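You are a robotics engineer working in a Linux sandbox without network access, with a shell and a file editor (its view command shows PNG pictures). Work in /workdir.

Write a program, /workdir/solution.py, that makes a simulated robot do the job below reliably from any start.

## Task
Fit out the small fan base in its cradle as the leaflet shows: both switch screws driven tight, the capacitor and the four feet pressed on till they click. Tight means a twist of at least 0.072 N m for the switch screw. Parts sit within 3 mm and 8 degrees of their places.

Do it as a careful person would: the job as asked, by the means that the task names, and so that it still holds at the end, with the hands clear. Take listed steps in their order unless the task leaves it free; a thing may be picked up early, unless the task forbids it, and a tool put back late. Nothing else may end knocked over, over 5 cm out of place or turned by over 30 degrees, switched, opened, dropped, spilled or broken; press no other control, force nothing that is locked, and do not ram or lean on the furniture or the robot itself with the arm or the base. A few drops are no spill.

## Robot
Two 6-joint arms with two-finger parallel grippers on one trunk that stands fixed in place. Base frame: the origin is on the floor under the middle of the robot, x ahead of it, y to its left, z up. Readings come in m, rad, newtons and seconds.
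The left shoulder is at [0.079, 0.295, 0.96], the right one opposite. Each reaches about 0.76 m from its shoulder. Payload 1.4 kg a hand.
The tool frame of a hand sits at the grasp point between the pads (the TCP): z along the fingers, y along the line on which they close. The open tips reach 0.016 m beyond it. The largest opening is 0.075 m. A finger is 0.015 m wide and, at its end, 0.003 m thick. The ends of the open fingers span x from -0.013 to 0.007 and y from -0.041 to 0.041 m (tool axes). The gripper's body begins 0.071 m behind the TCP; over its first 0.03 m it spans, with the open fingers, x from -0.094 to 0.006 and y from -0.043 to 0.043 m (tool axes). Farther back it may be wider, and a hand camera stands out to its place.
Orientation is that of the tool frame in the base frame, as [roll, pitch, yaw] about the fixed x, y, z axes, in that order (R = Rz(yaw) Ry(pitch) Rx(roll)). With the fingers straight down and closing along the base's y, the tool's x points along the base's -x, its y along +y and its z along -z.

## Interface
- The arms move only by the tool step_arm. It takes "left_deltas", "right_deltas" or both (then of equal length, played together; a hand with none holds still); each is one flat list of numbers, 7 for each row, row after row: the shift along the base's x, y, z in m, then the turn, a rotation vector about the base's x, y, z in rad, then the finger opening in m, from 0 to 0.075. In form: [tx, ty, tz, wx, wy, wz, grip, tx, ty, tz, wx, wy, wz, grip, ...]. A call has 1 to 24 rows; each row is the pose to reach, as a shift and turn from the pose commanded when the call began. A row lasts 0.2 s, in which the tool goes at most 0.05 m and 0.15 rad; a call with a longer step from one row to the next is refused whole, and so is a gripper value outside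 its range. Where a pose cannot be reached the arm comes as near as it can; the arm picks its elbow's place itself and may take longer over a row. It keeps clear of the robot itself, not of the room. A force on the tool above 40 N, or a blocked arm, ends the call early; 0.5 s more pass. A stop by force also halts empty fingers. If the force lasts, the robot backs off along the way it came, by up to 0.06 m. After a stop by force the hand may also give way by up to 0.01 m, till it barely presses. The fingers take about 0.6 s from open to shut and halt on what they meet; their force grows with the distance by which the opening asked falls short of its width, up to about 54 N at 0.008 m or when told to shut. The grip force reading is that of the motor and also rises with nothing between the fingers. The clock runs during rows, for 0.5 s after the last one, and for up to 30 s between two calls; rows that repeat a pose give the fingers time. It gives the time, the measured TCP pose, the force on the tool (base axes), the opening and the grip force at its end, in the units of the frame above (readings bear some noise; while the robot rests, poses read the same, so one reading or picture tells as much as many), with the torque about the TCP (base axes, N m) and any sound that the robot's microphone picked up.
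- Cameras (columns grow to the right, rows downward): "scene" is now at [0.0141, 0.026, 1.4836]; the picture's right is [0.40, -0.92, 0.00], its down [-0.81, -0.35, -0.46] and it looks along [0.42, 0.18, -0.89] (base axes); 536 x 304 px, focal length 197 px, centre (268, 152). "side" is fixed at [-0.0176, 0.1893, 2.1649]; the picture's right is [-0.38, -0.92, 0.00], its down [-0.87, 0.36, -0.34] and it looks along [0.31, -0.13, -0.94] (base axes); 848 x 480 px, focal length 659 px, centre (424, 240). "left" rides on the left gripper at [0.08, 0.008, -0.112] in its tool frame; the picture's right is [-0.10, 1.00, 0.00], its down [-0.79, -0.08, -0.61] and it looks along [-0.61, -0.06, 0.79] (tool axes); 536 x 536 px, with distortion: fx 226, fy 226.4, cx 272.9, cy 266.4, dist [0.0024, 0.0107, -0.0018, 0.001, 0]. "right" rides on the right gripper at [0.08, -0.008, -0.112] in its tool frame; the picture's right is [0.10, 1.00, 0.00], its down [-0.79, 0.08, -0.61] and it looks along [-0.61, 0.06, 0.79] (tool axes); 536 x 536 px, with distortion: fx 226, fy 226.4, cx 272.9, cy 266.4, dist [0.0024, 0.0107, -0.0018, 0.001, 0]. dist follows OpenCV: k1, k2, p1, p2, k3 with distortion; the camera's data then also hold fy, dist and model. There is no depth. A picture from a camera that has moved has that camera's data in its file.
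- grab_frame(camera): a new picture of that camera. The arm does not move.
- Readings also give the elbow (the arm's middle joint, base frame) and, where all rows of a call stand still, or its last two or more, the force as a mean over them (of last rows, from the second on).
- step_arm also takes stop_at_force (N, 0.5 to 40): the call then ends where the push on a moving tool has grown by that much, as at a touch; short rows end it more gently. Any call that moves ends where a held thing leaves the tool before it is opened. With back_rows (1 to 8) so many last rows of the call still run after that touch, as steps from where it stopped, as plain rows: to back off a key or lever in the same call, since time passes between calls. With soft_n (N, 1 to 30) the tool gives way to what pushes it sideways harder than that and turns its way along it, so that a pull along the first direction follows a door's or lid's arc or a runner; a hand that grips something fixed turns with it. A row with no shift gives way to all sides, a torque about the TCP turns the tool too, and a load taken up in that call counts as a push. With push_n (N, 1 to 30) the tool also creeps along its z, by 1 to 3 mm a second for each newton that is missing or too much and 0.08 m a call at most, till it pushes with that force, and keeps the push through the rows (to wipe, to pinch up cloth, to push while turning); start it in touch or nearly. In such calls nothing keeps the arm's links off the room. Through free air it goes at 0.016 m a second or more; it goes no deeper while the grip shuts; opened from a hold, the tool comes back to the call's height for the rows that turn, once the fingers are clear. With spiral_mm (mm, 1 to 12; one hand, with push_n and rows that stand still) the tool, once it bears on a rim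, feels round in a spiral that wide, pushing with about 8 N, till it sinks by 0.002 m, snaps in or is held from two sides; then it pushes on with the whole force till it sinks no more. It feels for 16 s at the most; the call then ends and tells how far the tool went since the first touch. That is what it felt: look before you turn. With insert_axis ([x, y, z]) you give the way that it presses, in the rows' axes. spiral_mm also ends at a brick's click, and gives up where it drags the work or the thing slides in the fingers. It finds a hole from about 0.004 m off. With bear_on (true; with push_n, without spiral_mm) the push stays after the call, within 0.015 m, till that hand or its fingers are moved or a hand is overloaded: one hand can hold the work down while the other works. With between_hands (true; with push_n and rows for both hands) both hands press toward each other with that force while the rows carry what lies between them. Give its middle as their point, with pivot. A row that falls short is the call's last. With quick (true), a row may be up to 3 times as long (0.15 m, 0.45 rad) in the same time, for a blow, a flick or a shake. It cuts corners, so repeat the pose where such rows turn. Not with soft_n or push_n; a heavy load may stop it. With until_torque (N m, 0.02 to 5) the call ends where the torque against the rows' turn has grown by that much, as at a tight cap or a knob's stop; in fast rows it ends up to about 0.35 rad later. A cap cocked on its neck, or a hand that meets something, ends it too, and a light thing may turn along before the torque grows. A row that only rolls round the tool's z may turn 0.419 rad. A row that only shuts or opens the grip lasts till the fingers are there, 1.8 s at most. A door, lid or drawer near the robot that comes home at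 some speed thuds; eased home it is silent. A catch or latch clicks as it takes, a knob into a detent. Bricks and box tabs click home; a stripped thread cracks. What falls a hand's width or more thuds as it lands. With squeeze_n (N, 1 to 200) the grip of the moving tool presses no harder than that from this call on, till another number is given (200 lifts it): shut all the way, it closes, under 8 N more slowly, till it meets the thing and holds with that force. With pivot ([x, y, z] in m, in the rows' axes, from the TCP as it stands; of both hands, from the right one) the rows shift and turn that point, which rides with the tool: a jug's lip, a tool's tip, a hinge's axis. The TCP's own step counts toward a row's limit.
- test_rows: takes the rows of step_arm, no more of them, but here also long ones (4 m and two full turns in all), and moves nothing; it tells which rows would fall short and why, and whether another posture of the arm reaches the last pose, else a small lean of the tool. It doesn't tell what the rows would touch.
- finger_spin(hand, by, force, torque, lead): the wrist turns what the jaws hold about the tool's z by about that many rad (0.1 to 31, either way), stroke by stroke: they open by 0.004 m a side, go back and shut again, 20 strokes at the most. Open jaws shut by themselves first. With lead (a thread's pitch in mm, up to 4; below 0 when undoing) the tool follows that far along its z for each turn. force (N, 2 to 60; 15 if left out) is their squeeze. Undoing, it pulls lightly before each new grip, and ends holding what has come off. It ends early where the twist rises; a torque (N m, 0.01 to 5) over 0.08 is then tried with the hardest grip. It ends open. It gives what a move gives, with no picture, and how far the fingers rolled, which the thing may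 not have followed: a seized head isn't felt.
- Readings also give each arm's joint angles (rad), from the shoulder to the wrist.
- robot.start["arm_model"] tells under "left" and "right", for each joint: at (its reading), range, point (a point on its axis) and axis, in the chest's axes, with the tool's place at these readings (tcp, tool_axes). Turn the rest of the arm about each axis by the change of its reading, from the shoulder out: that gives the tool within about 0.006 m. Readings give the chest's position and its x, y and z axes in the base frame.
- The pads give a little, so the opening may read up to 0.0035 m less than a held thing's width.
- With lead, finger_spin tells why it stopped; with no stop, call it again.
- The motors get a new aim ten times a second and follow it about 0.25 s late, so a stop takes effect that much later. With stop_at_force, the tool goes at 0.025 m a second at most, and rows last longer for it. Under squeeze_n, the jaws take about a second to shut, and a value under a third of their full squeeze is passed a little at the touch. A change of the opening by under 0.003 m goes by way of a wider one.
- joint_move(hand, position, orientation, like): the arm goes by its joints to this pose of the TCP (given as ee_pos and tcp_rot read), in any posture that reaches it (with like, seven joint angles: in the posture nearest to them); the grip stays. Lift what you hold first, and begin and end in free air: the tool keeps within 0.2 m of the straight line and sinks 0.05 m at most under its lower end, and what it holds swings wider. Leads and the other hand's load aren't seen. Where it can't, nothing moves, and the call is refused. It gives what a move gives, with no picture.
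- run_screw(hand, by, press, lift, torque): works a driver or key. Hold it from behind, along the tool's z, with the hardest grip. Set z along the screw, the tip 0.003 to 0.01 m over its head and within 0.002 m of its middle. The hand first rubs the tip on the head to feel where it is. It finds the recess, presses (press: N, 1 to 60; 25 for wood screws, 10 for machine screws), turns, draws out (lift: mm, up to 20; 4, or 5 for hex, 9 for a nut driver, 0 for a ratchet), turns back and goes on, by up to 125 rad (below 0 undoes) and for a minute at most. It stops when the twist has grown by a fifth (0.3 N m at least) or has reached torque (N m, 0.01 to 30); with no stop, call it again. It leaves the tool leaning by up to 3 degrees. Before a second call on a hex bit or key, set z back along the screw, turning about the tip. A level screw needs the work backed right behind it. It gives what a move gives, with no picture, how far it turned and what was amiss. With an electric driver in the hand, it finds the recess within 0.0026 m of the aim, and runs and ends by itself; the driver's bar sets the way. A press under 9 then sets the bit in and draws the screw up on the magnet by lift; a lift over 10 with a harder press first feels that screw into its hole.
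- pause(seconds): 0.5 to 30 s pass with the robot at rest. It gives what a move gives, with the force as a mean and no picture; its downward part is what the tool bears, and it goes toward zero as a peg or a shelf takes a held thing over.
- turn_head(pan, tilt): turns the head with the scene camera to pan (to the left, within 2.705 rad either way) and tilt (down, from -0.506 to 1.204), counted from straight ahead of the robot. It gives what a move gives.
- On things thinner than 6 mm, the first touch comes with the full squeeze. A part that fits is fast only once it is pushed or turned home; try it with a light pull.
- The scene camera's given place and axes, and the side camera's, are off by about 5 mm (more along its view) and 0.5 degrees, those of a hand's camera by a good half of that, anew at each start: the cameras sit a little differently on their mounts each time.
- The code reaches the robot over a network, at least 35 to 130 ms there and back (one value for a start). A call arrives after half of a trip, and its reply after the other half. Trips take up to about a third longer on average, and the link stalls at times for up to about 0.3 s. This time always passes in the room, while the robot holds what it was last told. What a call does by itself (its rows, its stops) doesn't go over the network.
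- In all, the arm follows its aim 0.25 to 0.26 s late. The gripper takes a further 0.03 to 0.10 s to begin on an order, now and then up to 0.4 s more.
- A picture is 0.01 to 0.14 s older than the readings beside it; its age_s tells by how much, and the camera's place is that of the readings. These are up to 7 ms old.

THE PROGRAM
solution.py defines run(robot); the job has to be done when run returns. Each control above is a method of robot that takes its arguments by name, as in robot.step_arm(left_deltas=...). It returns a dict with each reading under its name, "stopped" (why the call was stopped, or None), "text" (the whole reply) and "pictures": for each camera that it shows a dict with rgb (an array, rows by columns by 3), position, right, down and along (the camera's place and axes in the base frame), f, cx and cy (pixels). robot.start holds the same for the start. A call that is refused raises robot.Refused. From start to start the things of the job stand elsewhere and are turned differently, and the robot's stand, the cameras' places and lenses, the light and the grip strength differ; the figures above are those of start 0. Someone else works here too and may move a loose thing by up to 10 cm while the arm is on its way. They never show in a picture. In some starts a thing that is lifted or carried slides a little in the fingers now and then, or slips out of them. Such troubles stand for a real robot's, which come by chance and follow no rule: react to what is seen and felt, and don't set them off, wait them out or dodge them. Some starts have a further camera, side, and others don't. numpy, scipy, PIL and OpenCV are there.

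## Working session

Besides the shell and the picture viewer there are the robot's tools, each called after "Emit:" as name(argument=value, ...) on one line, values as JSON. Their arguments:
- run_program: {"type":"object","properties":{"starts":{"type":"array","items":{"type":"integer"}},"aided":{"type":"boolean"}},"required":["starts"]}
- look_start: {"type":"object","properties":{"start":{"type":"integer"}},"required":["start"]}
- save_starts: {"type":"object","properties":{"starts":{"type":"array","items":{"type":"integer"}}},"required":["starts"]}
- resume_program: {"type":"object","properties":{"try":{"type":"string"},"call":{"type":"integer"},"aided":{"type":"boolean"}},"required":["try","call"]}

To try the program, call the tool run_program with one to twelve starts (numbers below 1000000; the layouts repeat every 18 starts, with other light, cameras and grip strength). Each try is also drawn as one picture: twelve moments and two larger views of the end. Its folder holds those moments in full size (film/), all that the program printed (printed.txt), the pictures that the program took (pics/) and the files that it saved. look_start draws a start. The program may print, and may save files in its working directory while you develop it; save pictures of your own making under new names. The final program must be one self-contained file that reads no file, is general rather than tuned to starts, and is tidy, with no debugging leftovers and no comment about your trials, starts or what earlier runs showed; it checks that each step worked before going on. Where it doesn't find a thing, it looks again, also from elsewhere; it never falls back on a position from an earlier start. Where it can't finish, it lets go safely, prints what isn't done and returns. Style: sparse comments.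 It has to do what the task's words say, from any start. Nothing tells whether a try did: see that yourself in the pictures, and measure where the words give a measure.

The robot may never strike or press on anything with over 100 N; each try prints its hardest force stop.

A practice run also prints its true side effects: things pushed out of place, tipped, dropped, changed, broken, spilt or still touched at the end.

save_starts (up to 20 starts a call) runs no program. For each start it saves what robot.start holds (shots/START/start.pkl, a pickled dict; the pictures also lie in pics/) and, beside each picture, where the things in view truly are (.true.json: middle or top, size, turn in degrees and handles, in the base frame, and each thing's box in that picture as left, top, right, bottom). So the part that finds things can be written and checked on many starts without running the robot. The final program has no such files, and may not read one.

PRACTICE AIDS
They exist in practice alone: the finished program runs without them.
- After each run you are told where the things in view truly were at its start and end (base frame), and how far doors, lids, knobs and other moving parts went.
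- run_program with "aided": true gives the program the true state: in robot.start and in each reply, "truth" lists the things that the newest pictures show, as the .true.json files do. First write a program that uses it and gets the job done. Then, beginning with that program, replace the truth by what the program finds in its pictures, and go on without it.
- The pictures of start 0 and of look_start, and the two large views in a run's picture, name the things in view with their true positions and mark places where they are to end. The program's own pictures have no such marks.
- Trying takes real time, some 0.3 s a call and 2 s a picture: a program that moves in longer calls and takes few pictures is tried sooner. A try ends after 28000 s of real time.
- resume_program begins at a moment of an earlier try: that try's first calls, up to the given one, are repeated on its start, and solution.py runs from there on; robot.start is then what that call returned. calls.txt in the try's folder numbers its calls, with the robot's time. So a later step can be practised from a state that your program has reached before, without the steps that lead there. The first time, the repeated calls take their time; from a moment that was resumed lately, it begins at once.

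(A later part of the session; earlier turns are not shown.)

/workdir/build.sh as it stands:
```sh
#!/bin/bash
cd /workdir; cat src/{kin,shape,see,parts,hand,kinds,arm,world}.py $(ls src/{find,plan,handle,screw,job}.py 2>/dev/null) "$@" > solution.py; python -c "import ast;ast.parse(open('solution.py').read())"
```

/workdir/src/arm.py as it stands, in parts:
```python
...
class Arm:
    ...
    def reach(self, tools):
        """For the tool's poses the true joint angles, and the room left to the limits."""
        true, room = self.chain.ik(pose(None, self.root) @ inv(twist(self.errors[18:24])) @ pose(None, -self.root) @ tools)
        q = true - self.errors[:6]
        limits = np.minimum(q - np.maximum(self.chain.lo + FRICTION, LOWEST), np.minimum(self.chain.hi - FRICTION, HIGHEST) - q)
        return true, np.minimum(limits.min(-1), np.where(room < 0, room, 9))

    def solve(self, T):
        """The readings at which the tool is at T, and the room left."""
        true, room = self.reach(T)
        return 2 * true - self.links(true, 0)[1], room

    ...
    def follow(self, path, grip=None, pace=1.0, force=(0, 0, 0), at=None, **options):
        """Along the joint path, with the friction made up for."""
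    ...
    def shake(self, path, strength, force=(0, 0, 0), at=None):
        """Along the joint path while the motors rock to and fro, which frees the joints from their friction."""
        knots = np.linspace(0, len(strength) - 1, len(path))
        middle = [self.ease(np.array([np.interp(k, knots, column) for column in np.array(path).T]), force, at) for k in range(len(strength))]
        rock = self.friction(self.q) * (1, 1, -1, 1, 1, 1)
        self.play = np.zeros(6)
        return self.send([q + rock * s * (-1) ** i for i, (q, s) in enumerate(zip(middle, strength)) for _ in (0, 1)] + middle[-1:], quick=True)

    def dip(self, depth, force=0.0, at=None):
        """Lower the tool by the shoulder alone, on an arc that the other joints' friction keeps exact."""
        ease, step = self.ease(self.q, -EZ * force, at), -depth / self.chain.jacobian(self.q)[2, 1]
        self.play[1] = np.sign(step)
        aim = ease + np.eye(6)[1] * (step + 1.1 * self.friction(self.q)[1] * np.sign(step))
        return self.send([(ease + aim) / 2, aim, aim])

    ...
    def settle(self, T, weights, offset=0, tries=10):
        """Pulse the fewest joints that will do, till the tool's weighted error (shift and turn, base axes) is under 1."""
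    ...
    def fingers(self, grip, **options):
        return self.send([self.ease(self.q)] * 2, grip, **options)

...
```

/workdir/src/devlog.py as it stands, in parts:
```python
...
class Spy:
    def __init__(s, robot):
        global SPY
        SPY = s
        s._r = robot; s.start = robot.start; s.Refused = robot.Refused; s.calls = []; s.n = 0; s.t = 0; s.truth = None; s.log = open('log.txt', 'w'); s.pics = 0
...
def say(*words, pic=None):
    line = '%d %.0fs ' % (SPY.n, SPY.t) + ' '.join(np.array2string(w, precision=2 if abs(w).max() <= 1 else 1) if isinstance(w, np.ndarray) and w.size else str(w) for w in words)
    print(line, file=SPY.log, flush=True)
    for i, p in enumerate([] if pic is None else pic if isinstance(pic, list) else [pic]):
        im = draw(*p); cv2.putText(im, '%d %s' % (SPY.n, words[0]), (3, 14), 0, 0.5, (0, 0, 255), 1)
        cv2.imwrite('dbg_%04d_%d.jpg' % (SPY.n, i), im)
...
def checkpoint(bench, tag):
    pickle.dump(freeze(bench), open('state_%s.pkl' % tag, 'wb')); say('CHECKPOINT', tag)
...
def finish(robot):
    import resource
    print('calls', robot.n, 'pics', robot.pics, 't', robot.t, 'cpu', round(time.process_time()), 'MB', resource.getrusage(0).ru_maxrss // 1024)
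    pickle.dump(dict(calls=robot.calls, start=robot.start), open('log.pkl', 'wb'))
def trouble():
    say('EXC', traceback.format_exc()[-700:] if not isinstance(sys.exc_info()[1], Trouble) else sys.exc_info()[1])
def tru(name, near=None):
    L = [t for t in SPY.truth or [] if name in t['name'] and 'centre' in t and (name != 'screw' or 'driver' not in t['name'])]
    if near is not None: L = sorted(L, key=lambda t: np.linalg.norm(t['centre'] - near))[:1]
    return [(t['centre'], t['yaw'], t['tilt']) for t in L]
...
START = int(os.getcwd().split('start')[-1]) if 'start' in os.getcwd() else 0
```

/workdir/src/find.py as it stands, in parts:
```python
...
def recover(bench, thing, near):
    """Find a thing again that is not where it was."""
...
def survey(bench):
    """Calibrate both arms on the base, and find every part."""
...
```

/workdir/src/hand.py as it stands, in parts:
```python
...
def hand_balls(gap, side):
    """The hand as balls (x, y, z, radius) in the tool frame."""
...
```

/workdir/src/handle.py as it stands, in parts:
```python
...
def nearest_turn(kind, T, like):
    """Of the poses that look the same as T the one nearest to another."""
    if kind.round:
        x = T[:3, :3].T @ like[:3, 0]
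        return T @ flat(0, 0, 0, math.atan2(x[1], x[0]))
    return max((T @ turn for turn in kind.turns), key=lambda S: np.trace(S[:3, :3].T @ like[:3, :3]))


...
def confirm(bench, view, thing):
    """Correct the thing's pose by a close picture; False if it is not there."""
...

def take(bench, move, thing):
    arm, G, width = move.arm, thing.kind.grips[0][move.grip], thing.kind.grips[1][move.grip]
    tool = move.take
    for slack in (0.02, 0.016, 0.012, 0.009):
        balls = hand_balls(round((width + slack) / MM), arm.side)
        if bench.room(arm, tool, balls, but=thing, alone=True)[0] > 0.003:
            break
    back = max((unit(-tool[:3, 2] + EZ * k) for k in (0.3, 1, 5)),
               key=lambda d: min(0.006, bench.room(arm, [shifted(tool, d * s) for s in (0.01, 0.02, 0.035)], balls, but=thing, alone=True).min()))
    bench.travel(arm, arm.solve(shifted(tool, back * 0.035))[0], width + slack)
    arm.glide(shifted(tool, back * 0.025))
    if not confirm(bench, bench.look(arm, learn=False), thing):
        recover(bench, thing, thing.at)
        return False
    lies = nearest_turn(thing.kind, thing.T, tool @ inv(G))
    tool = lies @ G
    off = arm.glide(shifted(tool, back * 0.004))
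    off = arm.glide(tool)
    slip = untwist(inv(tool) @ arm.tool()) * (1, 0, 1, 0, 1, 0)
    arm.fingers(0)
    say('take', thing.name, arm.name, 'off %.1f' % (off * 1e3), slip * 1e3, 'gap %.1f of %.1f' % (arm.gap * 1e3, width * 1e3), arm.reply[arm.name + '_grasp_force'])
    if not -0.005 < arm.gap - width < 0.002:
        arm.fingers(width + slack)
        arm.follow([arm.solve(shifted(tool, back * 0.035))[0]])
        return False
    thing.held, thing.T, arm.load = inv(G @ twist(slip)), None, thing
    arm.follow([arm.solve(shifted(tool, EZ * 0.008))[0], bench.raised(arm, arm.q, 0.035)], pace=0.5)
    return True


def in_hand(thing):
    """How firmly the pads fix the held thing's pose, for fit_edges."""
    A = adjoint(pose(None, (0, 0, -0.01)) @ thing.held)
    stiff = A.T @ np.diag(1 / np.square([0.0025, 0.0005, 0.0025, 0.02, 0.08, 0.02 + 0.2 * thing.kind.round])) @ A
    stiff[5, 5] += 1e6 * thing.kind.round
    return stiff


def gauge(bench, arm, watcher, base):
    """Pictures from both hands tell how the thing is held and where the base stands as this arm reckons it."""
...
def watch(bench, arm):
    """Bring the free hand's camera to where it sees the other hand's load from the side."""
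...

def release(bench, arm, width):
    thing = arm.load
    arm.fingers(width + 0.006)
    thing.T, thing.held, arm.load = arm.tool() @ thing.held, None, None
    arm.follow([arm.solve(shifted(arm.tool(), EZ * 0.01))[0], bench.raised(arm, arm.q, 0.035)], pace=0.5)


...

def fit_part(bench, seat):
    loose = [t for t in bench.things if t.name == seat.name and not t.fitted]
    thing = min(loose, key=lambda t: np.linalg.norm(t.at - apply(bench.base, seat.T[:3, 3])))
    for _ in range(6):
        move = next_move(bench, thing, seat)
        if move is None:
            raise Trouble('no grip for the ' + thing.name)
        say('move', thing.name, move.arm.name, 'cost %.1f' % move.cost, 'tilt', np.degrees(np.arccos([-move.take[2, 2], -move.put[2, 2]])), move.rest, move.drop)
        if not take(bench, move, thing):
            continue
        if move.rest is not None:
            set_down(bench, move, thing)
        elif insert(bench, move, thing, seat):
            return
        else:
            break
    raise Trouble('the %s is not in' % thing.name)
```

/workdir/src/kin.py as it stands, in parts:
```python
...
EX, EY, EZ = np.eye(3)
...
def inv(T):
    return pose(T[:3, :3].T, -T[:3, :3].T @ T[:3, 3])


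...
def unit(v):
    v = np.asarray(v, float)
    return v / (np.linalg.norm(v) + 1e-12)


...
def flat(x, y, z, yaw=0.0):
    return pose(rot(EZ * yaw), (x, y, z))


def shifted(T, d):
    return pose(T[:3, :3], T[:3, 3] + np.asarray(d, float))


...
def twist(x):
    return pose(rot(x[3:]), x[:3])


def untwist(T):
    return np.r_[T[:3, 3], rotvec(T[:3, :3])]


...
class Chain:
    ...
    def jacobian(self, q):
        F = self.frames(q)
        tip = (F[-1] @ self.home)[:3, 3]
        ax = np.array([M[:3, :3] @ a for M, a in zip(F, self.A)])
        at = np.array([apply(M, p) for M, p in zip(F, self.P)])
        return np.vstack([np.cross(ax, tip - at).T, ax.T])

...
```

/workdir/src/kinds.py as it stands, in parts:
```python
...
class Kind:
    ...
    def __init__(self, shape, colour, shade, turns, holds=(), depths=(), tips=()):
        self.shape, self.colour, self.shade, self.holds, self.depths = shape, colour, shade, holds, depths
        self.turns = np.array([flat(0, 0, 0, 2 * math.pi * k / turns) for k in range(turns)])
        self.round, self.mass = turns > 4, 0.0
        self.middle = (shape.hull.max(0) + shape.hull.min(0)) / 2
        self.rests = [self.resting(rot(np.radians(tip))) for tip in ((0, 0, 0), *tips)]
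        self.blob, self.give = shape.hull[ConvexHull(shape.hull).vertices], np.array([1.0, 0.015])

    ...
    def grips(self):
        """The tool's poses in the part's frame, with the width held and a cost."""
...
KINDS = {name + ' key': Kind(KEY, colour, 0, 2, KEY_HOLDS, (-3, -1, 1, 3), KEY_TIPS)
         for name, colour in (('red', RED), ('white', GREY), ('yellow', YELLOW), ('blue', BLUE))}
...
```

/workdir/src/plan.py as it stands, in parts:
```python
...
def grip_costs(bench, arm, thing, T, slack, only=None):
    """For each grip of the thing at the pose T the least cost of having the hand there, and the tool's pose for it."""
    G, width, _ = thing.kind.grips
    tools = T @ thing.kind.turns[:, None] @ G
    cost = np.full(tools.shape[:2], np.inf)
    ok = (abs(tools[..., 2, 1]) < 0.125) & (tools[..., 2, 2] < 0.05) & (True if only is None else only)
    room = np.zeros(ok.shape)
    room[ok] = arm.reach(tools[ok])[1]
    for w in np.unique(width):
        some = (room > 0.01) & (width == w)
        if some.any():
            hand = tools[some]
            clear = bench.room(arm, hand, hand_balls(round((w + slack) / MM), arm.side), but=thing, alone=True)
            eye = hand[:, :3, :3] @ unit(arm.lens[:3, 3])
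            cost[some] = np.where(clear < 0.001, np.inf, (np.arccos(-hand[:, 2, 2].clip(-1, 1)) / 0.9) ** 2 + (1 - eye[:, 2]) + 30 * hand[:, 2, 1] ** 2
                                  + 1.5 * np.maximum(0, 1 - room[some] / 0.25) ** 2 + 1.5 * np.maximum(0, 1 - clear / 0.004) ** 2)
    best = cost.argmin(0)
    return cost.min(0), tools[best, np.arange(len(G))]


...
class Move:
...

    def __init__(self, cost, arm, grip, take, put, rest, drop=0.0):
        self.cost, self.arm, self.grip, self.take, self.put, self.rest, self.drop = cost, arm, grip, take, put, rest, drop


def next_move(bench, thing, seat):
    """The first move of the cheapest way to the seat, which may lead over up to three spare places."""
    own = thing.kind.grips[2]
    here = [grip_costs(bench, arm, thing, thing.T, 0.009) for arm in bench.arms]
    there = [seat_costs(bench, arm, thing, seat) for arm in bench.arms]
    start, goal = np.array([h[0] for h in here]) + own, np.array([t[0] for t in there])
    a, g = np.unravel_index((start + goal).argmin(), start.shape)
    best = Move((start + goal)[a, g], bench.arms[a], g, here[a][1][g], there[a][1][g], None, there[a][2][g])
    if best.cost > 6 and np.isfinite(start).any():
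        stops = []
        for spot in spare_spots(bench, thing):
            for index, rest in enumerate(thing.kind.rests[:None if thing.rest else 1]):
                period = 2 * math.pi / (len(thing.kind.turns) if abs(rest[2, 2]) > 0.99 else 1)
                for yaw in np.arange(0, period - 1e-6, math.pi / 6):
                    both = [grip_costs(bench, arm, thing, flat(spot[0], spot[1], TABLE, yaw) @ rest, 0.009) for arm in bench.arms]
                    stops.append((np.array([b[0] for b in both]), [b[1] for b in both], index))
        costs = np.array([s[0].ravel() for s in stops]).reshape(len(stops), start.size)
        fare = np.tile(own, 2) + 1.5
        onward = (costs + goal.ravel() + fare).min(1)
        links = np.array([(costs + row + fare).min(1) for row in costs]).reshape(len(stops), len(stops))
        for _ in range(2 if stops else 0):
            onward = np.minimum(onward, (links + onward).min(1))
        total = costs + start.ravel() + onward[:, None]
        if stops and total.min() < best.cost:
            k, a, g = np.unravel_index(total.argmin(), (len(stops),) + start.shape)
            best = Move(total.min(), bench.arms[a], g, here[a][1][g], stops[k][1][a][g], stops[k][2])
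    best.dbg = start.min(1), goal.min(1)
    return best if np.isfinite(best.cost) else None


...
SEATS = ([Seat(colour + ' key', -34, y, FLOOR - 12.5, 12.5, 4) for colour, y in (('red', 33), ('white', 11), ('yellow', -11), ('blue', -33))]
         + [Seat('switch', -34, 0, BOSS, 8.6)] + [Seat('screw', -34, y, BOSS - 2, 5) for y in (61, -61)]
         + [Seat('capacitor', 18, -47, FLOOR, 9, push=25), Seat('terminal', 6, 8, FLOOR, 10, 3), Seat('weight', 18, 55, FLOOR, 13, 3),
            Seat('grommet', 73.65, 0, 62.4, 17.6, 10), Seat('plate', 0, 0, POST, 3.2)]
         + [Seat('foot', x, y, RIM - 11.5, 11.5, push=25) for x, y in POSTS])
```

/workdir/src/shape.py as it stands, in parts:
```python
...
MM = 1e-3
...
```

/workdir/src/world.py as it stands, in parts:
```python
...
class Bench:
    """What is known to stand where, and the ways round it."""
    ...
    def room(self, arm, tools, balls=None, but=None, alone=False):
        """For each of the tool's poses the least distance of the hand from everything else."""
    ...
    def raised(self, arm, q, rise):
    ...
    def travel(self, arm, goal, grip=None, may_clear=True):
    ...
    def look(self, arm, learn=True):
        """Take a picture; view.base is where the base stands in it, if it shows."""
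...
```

```bash
cd /workdir; python - <<'E'
s=open('src/handle.py').read()
a=s.index("def take(");b=s.index("def in_hand(")
s=s[:a]+'''def leeway(R, shift, turn):
    """Weights for Arm.settle: what the tool may be off by along and about these axes (mm, mrad)."""
    return block_diag(R.T, R.T) / (np.r_[np.ones(3) * shift, np.ones(3) * turn] * 1e-3)[:, None]


def upright_axes(tool):
    """Axes with z up and y along the line on which the fingers close."""
    return flat(0, 0, 0, math.atan2(-tool[0, 1], tool[1, 1]))[:3, :3]


def take(bench, move, thing):
    arm, G, width, tool = move.arm, move.G, move.width, move.take
    for slack in (0.024, 0.02, 0.016, 0.012, 0.009):
        balls = hand_balls(round((width + slack) / MM), arm.side)
        if bench.room(arm, tool, balls, but=thing, alone=True)[0] > 0.003:
            break
    back = max((unit(-tool[:3, 2] + EZ * k) for k in (0.3, 1, 5)),
               key=lambda d: min(0.006, bench.room(arm, [shifted(tool, d * s) for s in (0.01, 0.02, 0.035)], balls, but=thing, alone=True).min()))
    clear = max(0.03, thing.shape.ball[3] * 0.5)
    bench.travel(arm, arm.solve(shifted(tool, back * clear))[0], width + slack)
    arm.settle(shifted(tool, back * clear), leeway(upright_axes(tool), (5, 1.5, 6), 40), tries=4)
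    if not confirm(bench, bench.look(arm, learn=False), thing):
        recover(bench, thing, thing.at)
        return False
    tool = nearest_turn(thing.kind, thing.T, tool @ inv(G)) @ G
    arm.settle(shifted(tool, back * clear), leeway(upright_axes(tool), (5, slack / MM / 8, 6), 40), tries=4)
    arm.follow([arm.solve(shifted(tool, back * k))[0] for k in (0.015, 0.008, 0.001)])
    n = len(arm.dbg)
    off = arm.settle(tool, leeway(upright_axes(tool), np.array([1.3, 0.9, 1]) * thing.kind.ease, (30, 70, 30)), tries=14)
    slip = untwist(inv(tool) @ arm.tool())
    if off < 2:
        arm.fingers(0)
    say('take', thing.name, arm.name, 'q2 %.2f off %.1f n %d' % (arm.q[2], off, len(arm.dbg) - n), slip * 1e3, 'gap %.1f of %.1f' % (arm.gap * 1e3, width * 1e3), arm.reply[arm.name + '_grasp_force'])
    if not -0.005 < arm.gap - width < 0.002:
        arm.fingers(width + slack)
        arm.follow([arm.solve(shifted(tool, back * clear))[0]], pace=0.5)
        return False
    thing.held, thing.T, arm.load = inv(G @ twist(slip * (1, 0, 1, 0, 1, 0))), None, thing
    return True


def rise(bench, arm, height=0.035):
    arm.follow([bench.raised(arm, arm.q, h) for h in (0.006, 0.014, height)], pace=0.5)


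'''+s[b:]
a=s.index("def release(");b=s.index("def fit_part(")
s=s[:a]+'''def release(bench, arm):
    thing, width = arm.load, arm.gap + 0.002
    arm.shake([arm.q], [0.6] * 2)
    thing.T, thing.held, arm.load = arm.tool() @ thing.held, None, None
    for slack in (0.016, 0.012, 0.008, 0.005):
        if bench.room(arm, arm.tool(), hand_balls(round((width + slack) / MM), arm.side), but=thing, alone=True)[0] > 0.0015:
            break
    arm.fingers(width + slack)
    rise(bench, arm)


def set_down(bench, move, thing):
    arm, goal = move.arm, move.put @ inv(move.G)
    bench.travel(arm, arm.solve(shifted(move.put, EZ * 0.025))[0])
    gauge(bench, arm, None, bench.base)
    tool = nearest_turn(thing.kind, goal, move.put @ inv(thing.held)) @ inv(thing.held)
    arm.follow([arm.solve(shifted(tool, EZ * 0.005))[0]], pace=0.3)
    arm.settle(shifted(tool, EZ * 0.003), leeway(np.eye(3), (3, 3, 2), (15, 15, 50)))
    for _ in range(3):
        before = arm.tool()[2, 3]
        arm.dip(0.004)
        if before - arm.tool()[2, 3] < 0.001 and before < tool[2, 3] + 0.002:
            break
    off = (arm.tool() - tool)[:3, 3]
    say('set down', off * 1e3)
    release(bench, arm)
    thing.T, thing.rest = shifted(goal, off * (1, 1, 0)), move.rest


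def aim(arm, goal, hover=0.0025, tries=10):
    """Hold the load so that lowering it by the shoulder brings it to the goal."""
    thing = arm.load
    tool, size = goal @ inv(thing.held), thing.shape.ball[3]
    lever = goal[:3, 3] - tool[:3, 3]
    moved = np.block([[np.eye(3), np.cross(lever, np.eye(3))], [np.zeros((3, 3)), np.eye(3)]])
    arc = moved @ arm.chain.jacobian(arm.q)[:, 1]
    along = np.eye(6) - np.outer(arc / arc[2] * (1, 1, 0, 1, 1, 1), np.eye(6)[2])
    lean, spin = min(25, 1 / size), 80 if thing.kind.round else min(20, 0.5 / size)
    return arm.settle(tool, leeway(np.eye(3), (0.55, 0.55, 1.8), (lean, lean, spin)) @ along @ moved, np.eye(6)[2] * hover / 0.0018, tries)


def insert(bench, move, thing, seat):
    arm, base = move.arm, bench.base
    hover = shifted(move.put, EZ * (seat.depth - move.drop + 0.008))
    bench.travel(arm, arm.solve(shifted(hover, EZ * 0.012))[0])
    arm.follow([arm.solve(hover)[0]], pace=0.3)
    watcher = watch(bench, arm)

    def goal(height=0.0):
        return shifted(nearest_turn(thing.kind, base @ seat.T, move.put @ inv(move.G)), EZ * height)

    def at(height):
        return arm.solve(goal(height) @ inv(thing.held))[0]

    def error():
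        return untwist(inv(goal()) @ arm.tool() @ thing.held)

    for attempt in range(6):
        for turn in range(3):
            base, share = gauge(bench, arm, watcher, base)
            before, n = arm.q, len(arm.dbg)
            off = aim(arm, goal(seat.depth))
            say('  aim %.1f n %d q2 %.2f' % (off, len(arm.dbg) - n, arm.q[2]), error() * 1e3)
            if abs(arm.q - before)[:3].max() < 0.002:
                break
        low = max(seat.depth - 0.0035, move.drop - 0.001, -0.001)
        for _ in range(3):
            arm.dip(max(0.002, error()[2] - low))
            say('  dip', error() * 1e3)
            if error()[2] < low + 0.0005:
                break
        if error()[2] < max(seat.depth - 0.0022, move.drop + 0.001):
            break
        arm.follow([at(seat.depth + 0.006)], pace=0.3)
    else:
        return False
    tip = thing.held[:3, 3]
    arm.follow([at(h) for h in np.linspace(max(error()[2], move.drop), move.drop, 4)[1:]], force=-EZ * 2 * (not move.drop), at=tip)
    say('  seat', error() * 1e3)
    text = arm.reply['text']
    if error()[2] > move.drop + 0.001:
        text += arm.shake([arm.q, at(move.drop)], [0.9] * 6, -EZ * 4, tip)
        say('  shaken', error() * 1e3)
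    for force in (4, 8, 12, 16, 20)[:5 * (seat.push > 0)]:
        if 'snap' in text:
            break
        text = arm.dip(0.001, force, tip)
        say('  push', force, error() * 1e3)
    release(bench, arm)
    thing.T, thing.fitted = bench.base @ seat.T, True
    view = bench.look(arm, learn=False)
    say('left it', tru(thing.name.split()[0], thing.at), pic=(view, thing.shape, (bench.base if view.base is None else view.base) @ seat.T))
    return True


'''+s[b:]
s=s.replace("""            continue
        if move.rest is not None:""","""            continue
        rise(bench, move.arm)
        if move.rest is not None:""")
open('src/handle.py','w').write(s)
s=open('src/plan.py').read()
s=s.replace("""    def __init__(self, cost, arm, grip, take, put, rest, drop=0.0):
        self.cost, self.arm, self.grip, self.take, self.put, self.rest, self.drop = cost, arm, grip, take, put, rest, drop""","""    def __init__(self, cost, arm, G, width, take, put=None, rest=None, drop=0.0):
        self.cost, self.arm, self.G, self.width, self.take, self.put, self.rest, self.drop = cost, arm, G, width, take, put, rest, drop""")
s=s.replace("own = thing.kind.grips[2]","G, width, own = thing.kind.grips")
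s=s.replace("bench.arms[a], g, here","bench.arms[a], G[g], width[g], here")
s=s.replace("""    room = np.zeros(ok.shape)
    room[ok] = arm.reach(tools[ok])[1]
""","""    room, elbow = np.zeros((2,) + ok.shape)
    q, room[ok] = arm.reach(tools[ok])
    elbow[ok] = q[:, 2]
""")
s=s.replace("""+ 1.5 * np.maximum(0, 1 - room[some] / 0.25) ** 2 + 1.5""","""+ 1.5 * np.maximum(0, 1 - room[some] / 0.2) ** 2 + 7 * np.maximum(0, 1.05 - elbow[some]) ** 2 + 1.5""")
s=s.replace("BOSS - 2, 5)","BOSS - 4.3, 7.3)")
open('src/plan.py','w').write(s)
s=open('src/kinds.py').read()
s=s.replace("self.round, self.mass = turns > 4, 0.0","self.round, self.mass, self.ease = turns > 4, 0.0, 1.4")
s+="KINDS['screw'].ease, KINDS['foot'].ease, KINDS['plate'].ease = 0.9, 1.1, 1.1\n"
open('src/kinds.py','w').write(s)
E
cat > tmp/e.py <<'E'
def run(robot):
    robot=Spy(robot)
    try:
        W=Bench(robot);survey(W);checkpoint(W,'survey')
        say([(t.name,t.rest) for t in W.things if t.rest],len(W.things),W.base[:2,3]*1e3,[a.sure is not None for a in W.arms])
        for i in [(4,5,6),(0,7,8,9,10),(11,12,13,14)][START//18]:
            try: fit_part(W,SEATS[i]);checkpoint(W,str(i))
            except Trouble:
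                trouble()
                if any(a.load for a in W.arms): break
    except Exception: trouble()
    finish(robot)
E
./build.sh src/devlog.py tmp/e.py; cat tmp/mock.py | head -60
```

```text
import pickle,sys,time
exec(open('/workdir/solution.py').read())
class Mock:
    Refused=RuntimeError
    def __init__(s,st):
        s.start=pickle.load(open(f'/workdir/shots/{st}/start.pkl','rb'));s.o=dict(s.start);s.c={h:Chain(s.start,h) for h in HANDS};s.rows=0
        s.T={h:pose(Rotation.from_euler('xyz',s.o[h+'_tcp_rot']).as_matrix(),s.o[h+'_ee_pos']) for h in HANDS}
    def out(s):
        for h in HANDS: s.o[h+'_ee_pos']=s.T[h][:3,3];s.o[h+'_tcp_rot']=Rotation.from_matrix(s.T[h][:3,:3]).as_euler('xyz')
        return dict(s.o,pictures={})
    def step_arm(s,quick=False,**kw):
        for h in HANDS:
            if h+'_deltas' in kw:
                R=np.reshape(kw[h+'_deltas'],(-1,7));assert len(R)<=24;s.rows+=len(R);r=R[-1];s.T[h]=pose(rot(r[3:6])@s.T[h][:3,:3],s.T[h][:3,3]+r[:3]);s.o[h+'_finger_gap']=r[6];s.o['t']+=0.5+0.2*len(R)
        return s.out()
    def joint_move(s,**kw): return s.out()
    def turn_head(s,**kw): return s.out()
    def grab_frame(s,camera): return dict(pictures={camera:dict(s.start['pictures'][camera])},text='',stopped=None)
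if __name__=='__main__':
    os.chdir('/tmp')
    for st in sys.argv[1:]: run(Mock(int(st)))
```

```bash
cd /workdir; wc -l src/*.py; cat build.sh; cat tmp/e.py; ls runs | tail -20
```

```text
  264 src/arm.py
   31 src/devarm.py
   74 src/devlog.py
  297 src/find.py
   54 src/hand.py
  253 src/handle.py
  138 src/kin.py
   84 src/kinds.py
  108 src/parts.py
  101 src/plan.py
  159 src/see.py
  107 src/shape.py
  194 src/world.py
 1864 total
#!/bin/bash
cd /workdir; cat src/{kin,shape,see,parts,hand,kinds,arm,world}.py $(ls src/{find,plan,handle,screw,job}.py 2>/dev/null) "$@" > solution.py; python -c "import ast;ast.parse(open('solution.py').read())"
def run(robot):
    robot=Spy(robot)
    try:
        W=Bench(robot);survey(W);checkpoint(W,'survey')
        say([(t.name,t.rest) for t in W.things if t.rest],len(W.things),W.base[:2,3]*1e3,[a.sure is not None for a in W.arms])
        for i in [(4,5,6),(0,7,8,9,10),(11,12,13,14)][START//18]:
            try: fit_part(W,SEATS[i]);checkpoint(W,str(i))
            except Trouble:
                trouble()
                if any(a.load for a in W.arms): break
    except Exception: trouble()
    finish(robot)
012_start50
013_start0
013_start1
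013_start10
013_start3
013_start6
013_start9
014_start0
014_start1
014_start2
014_start3
014_start4
014_start5
014_start6
014_start7
015_start0
016_start0
016_start1
016_start20
016_start21
```

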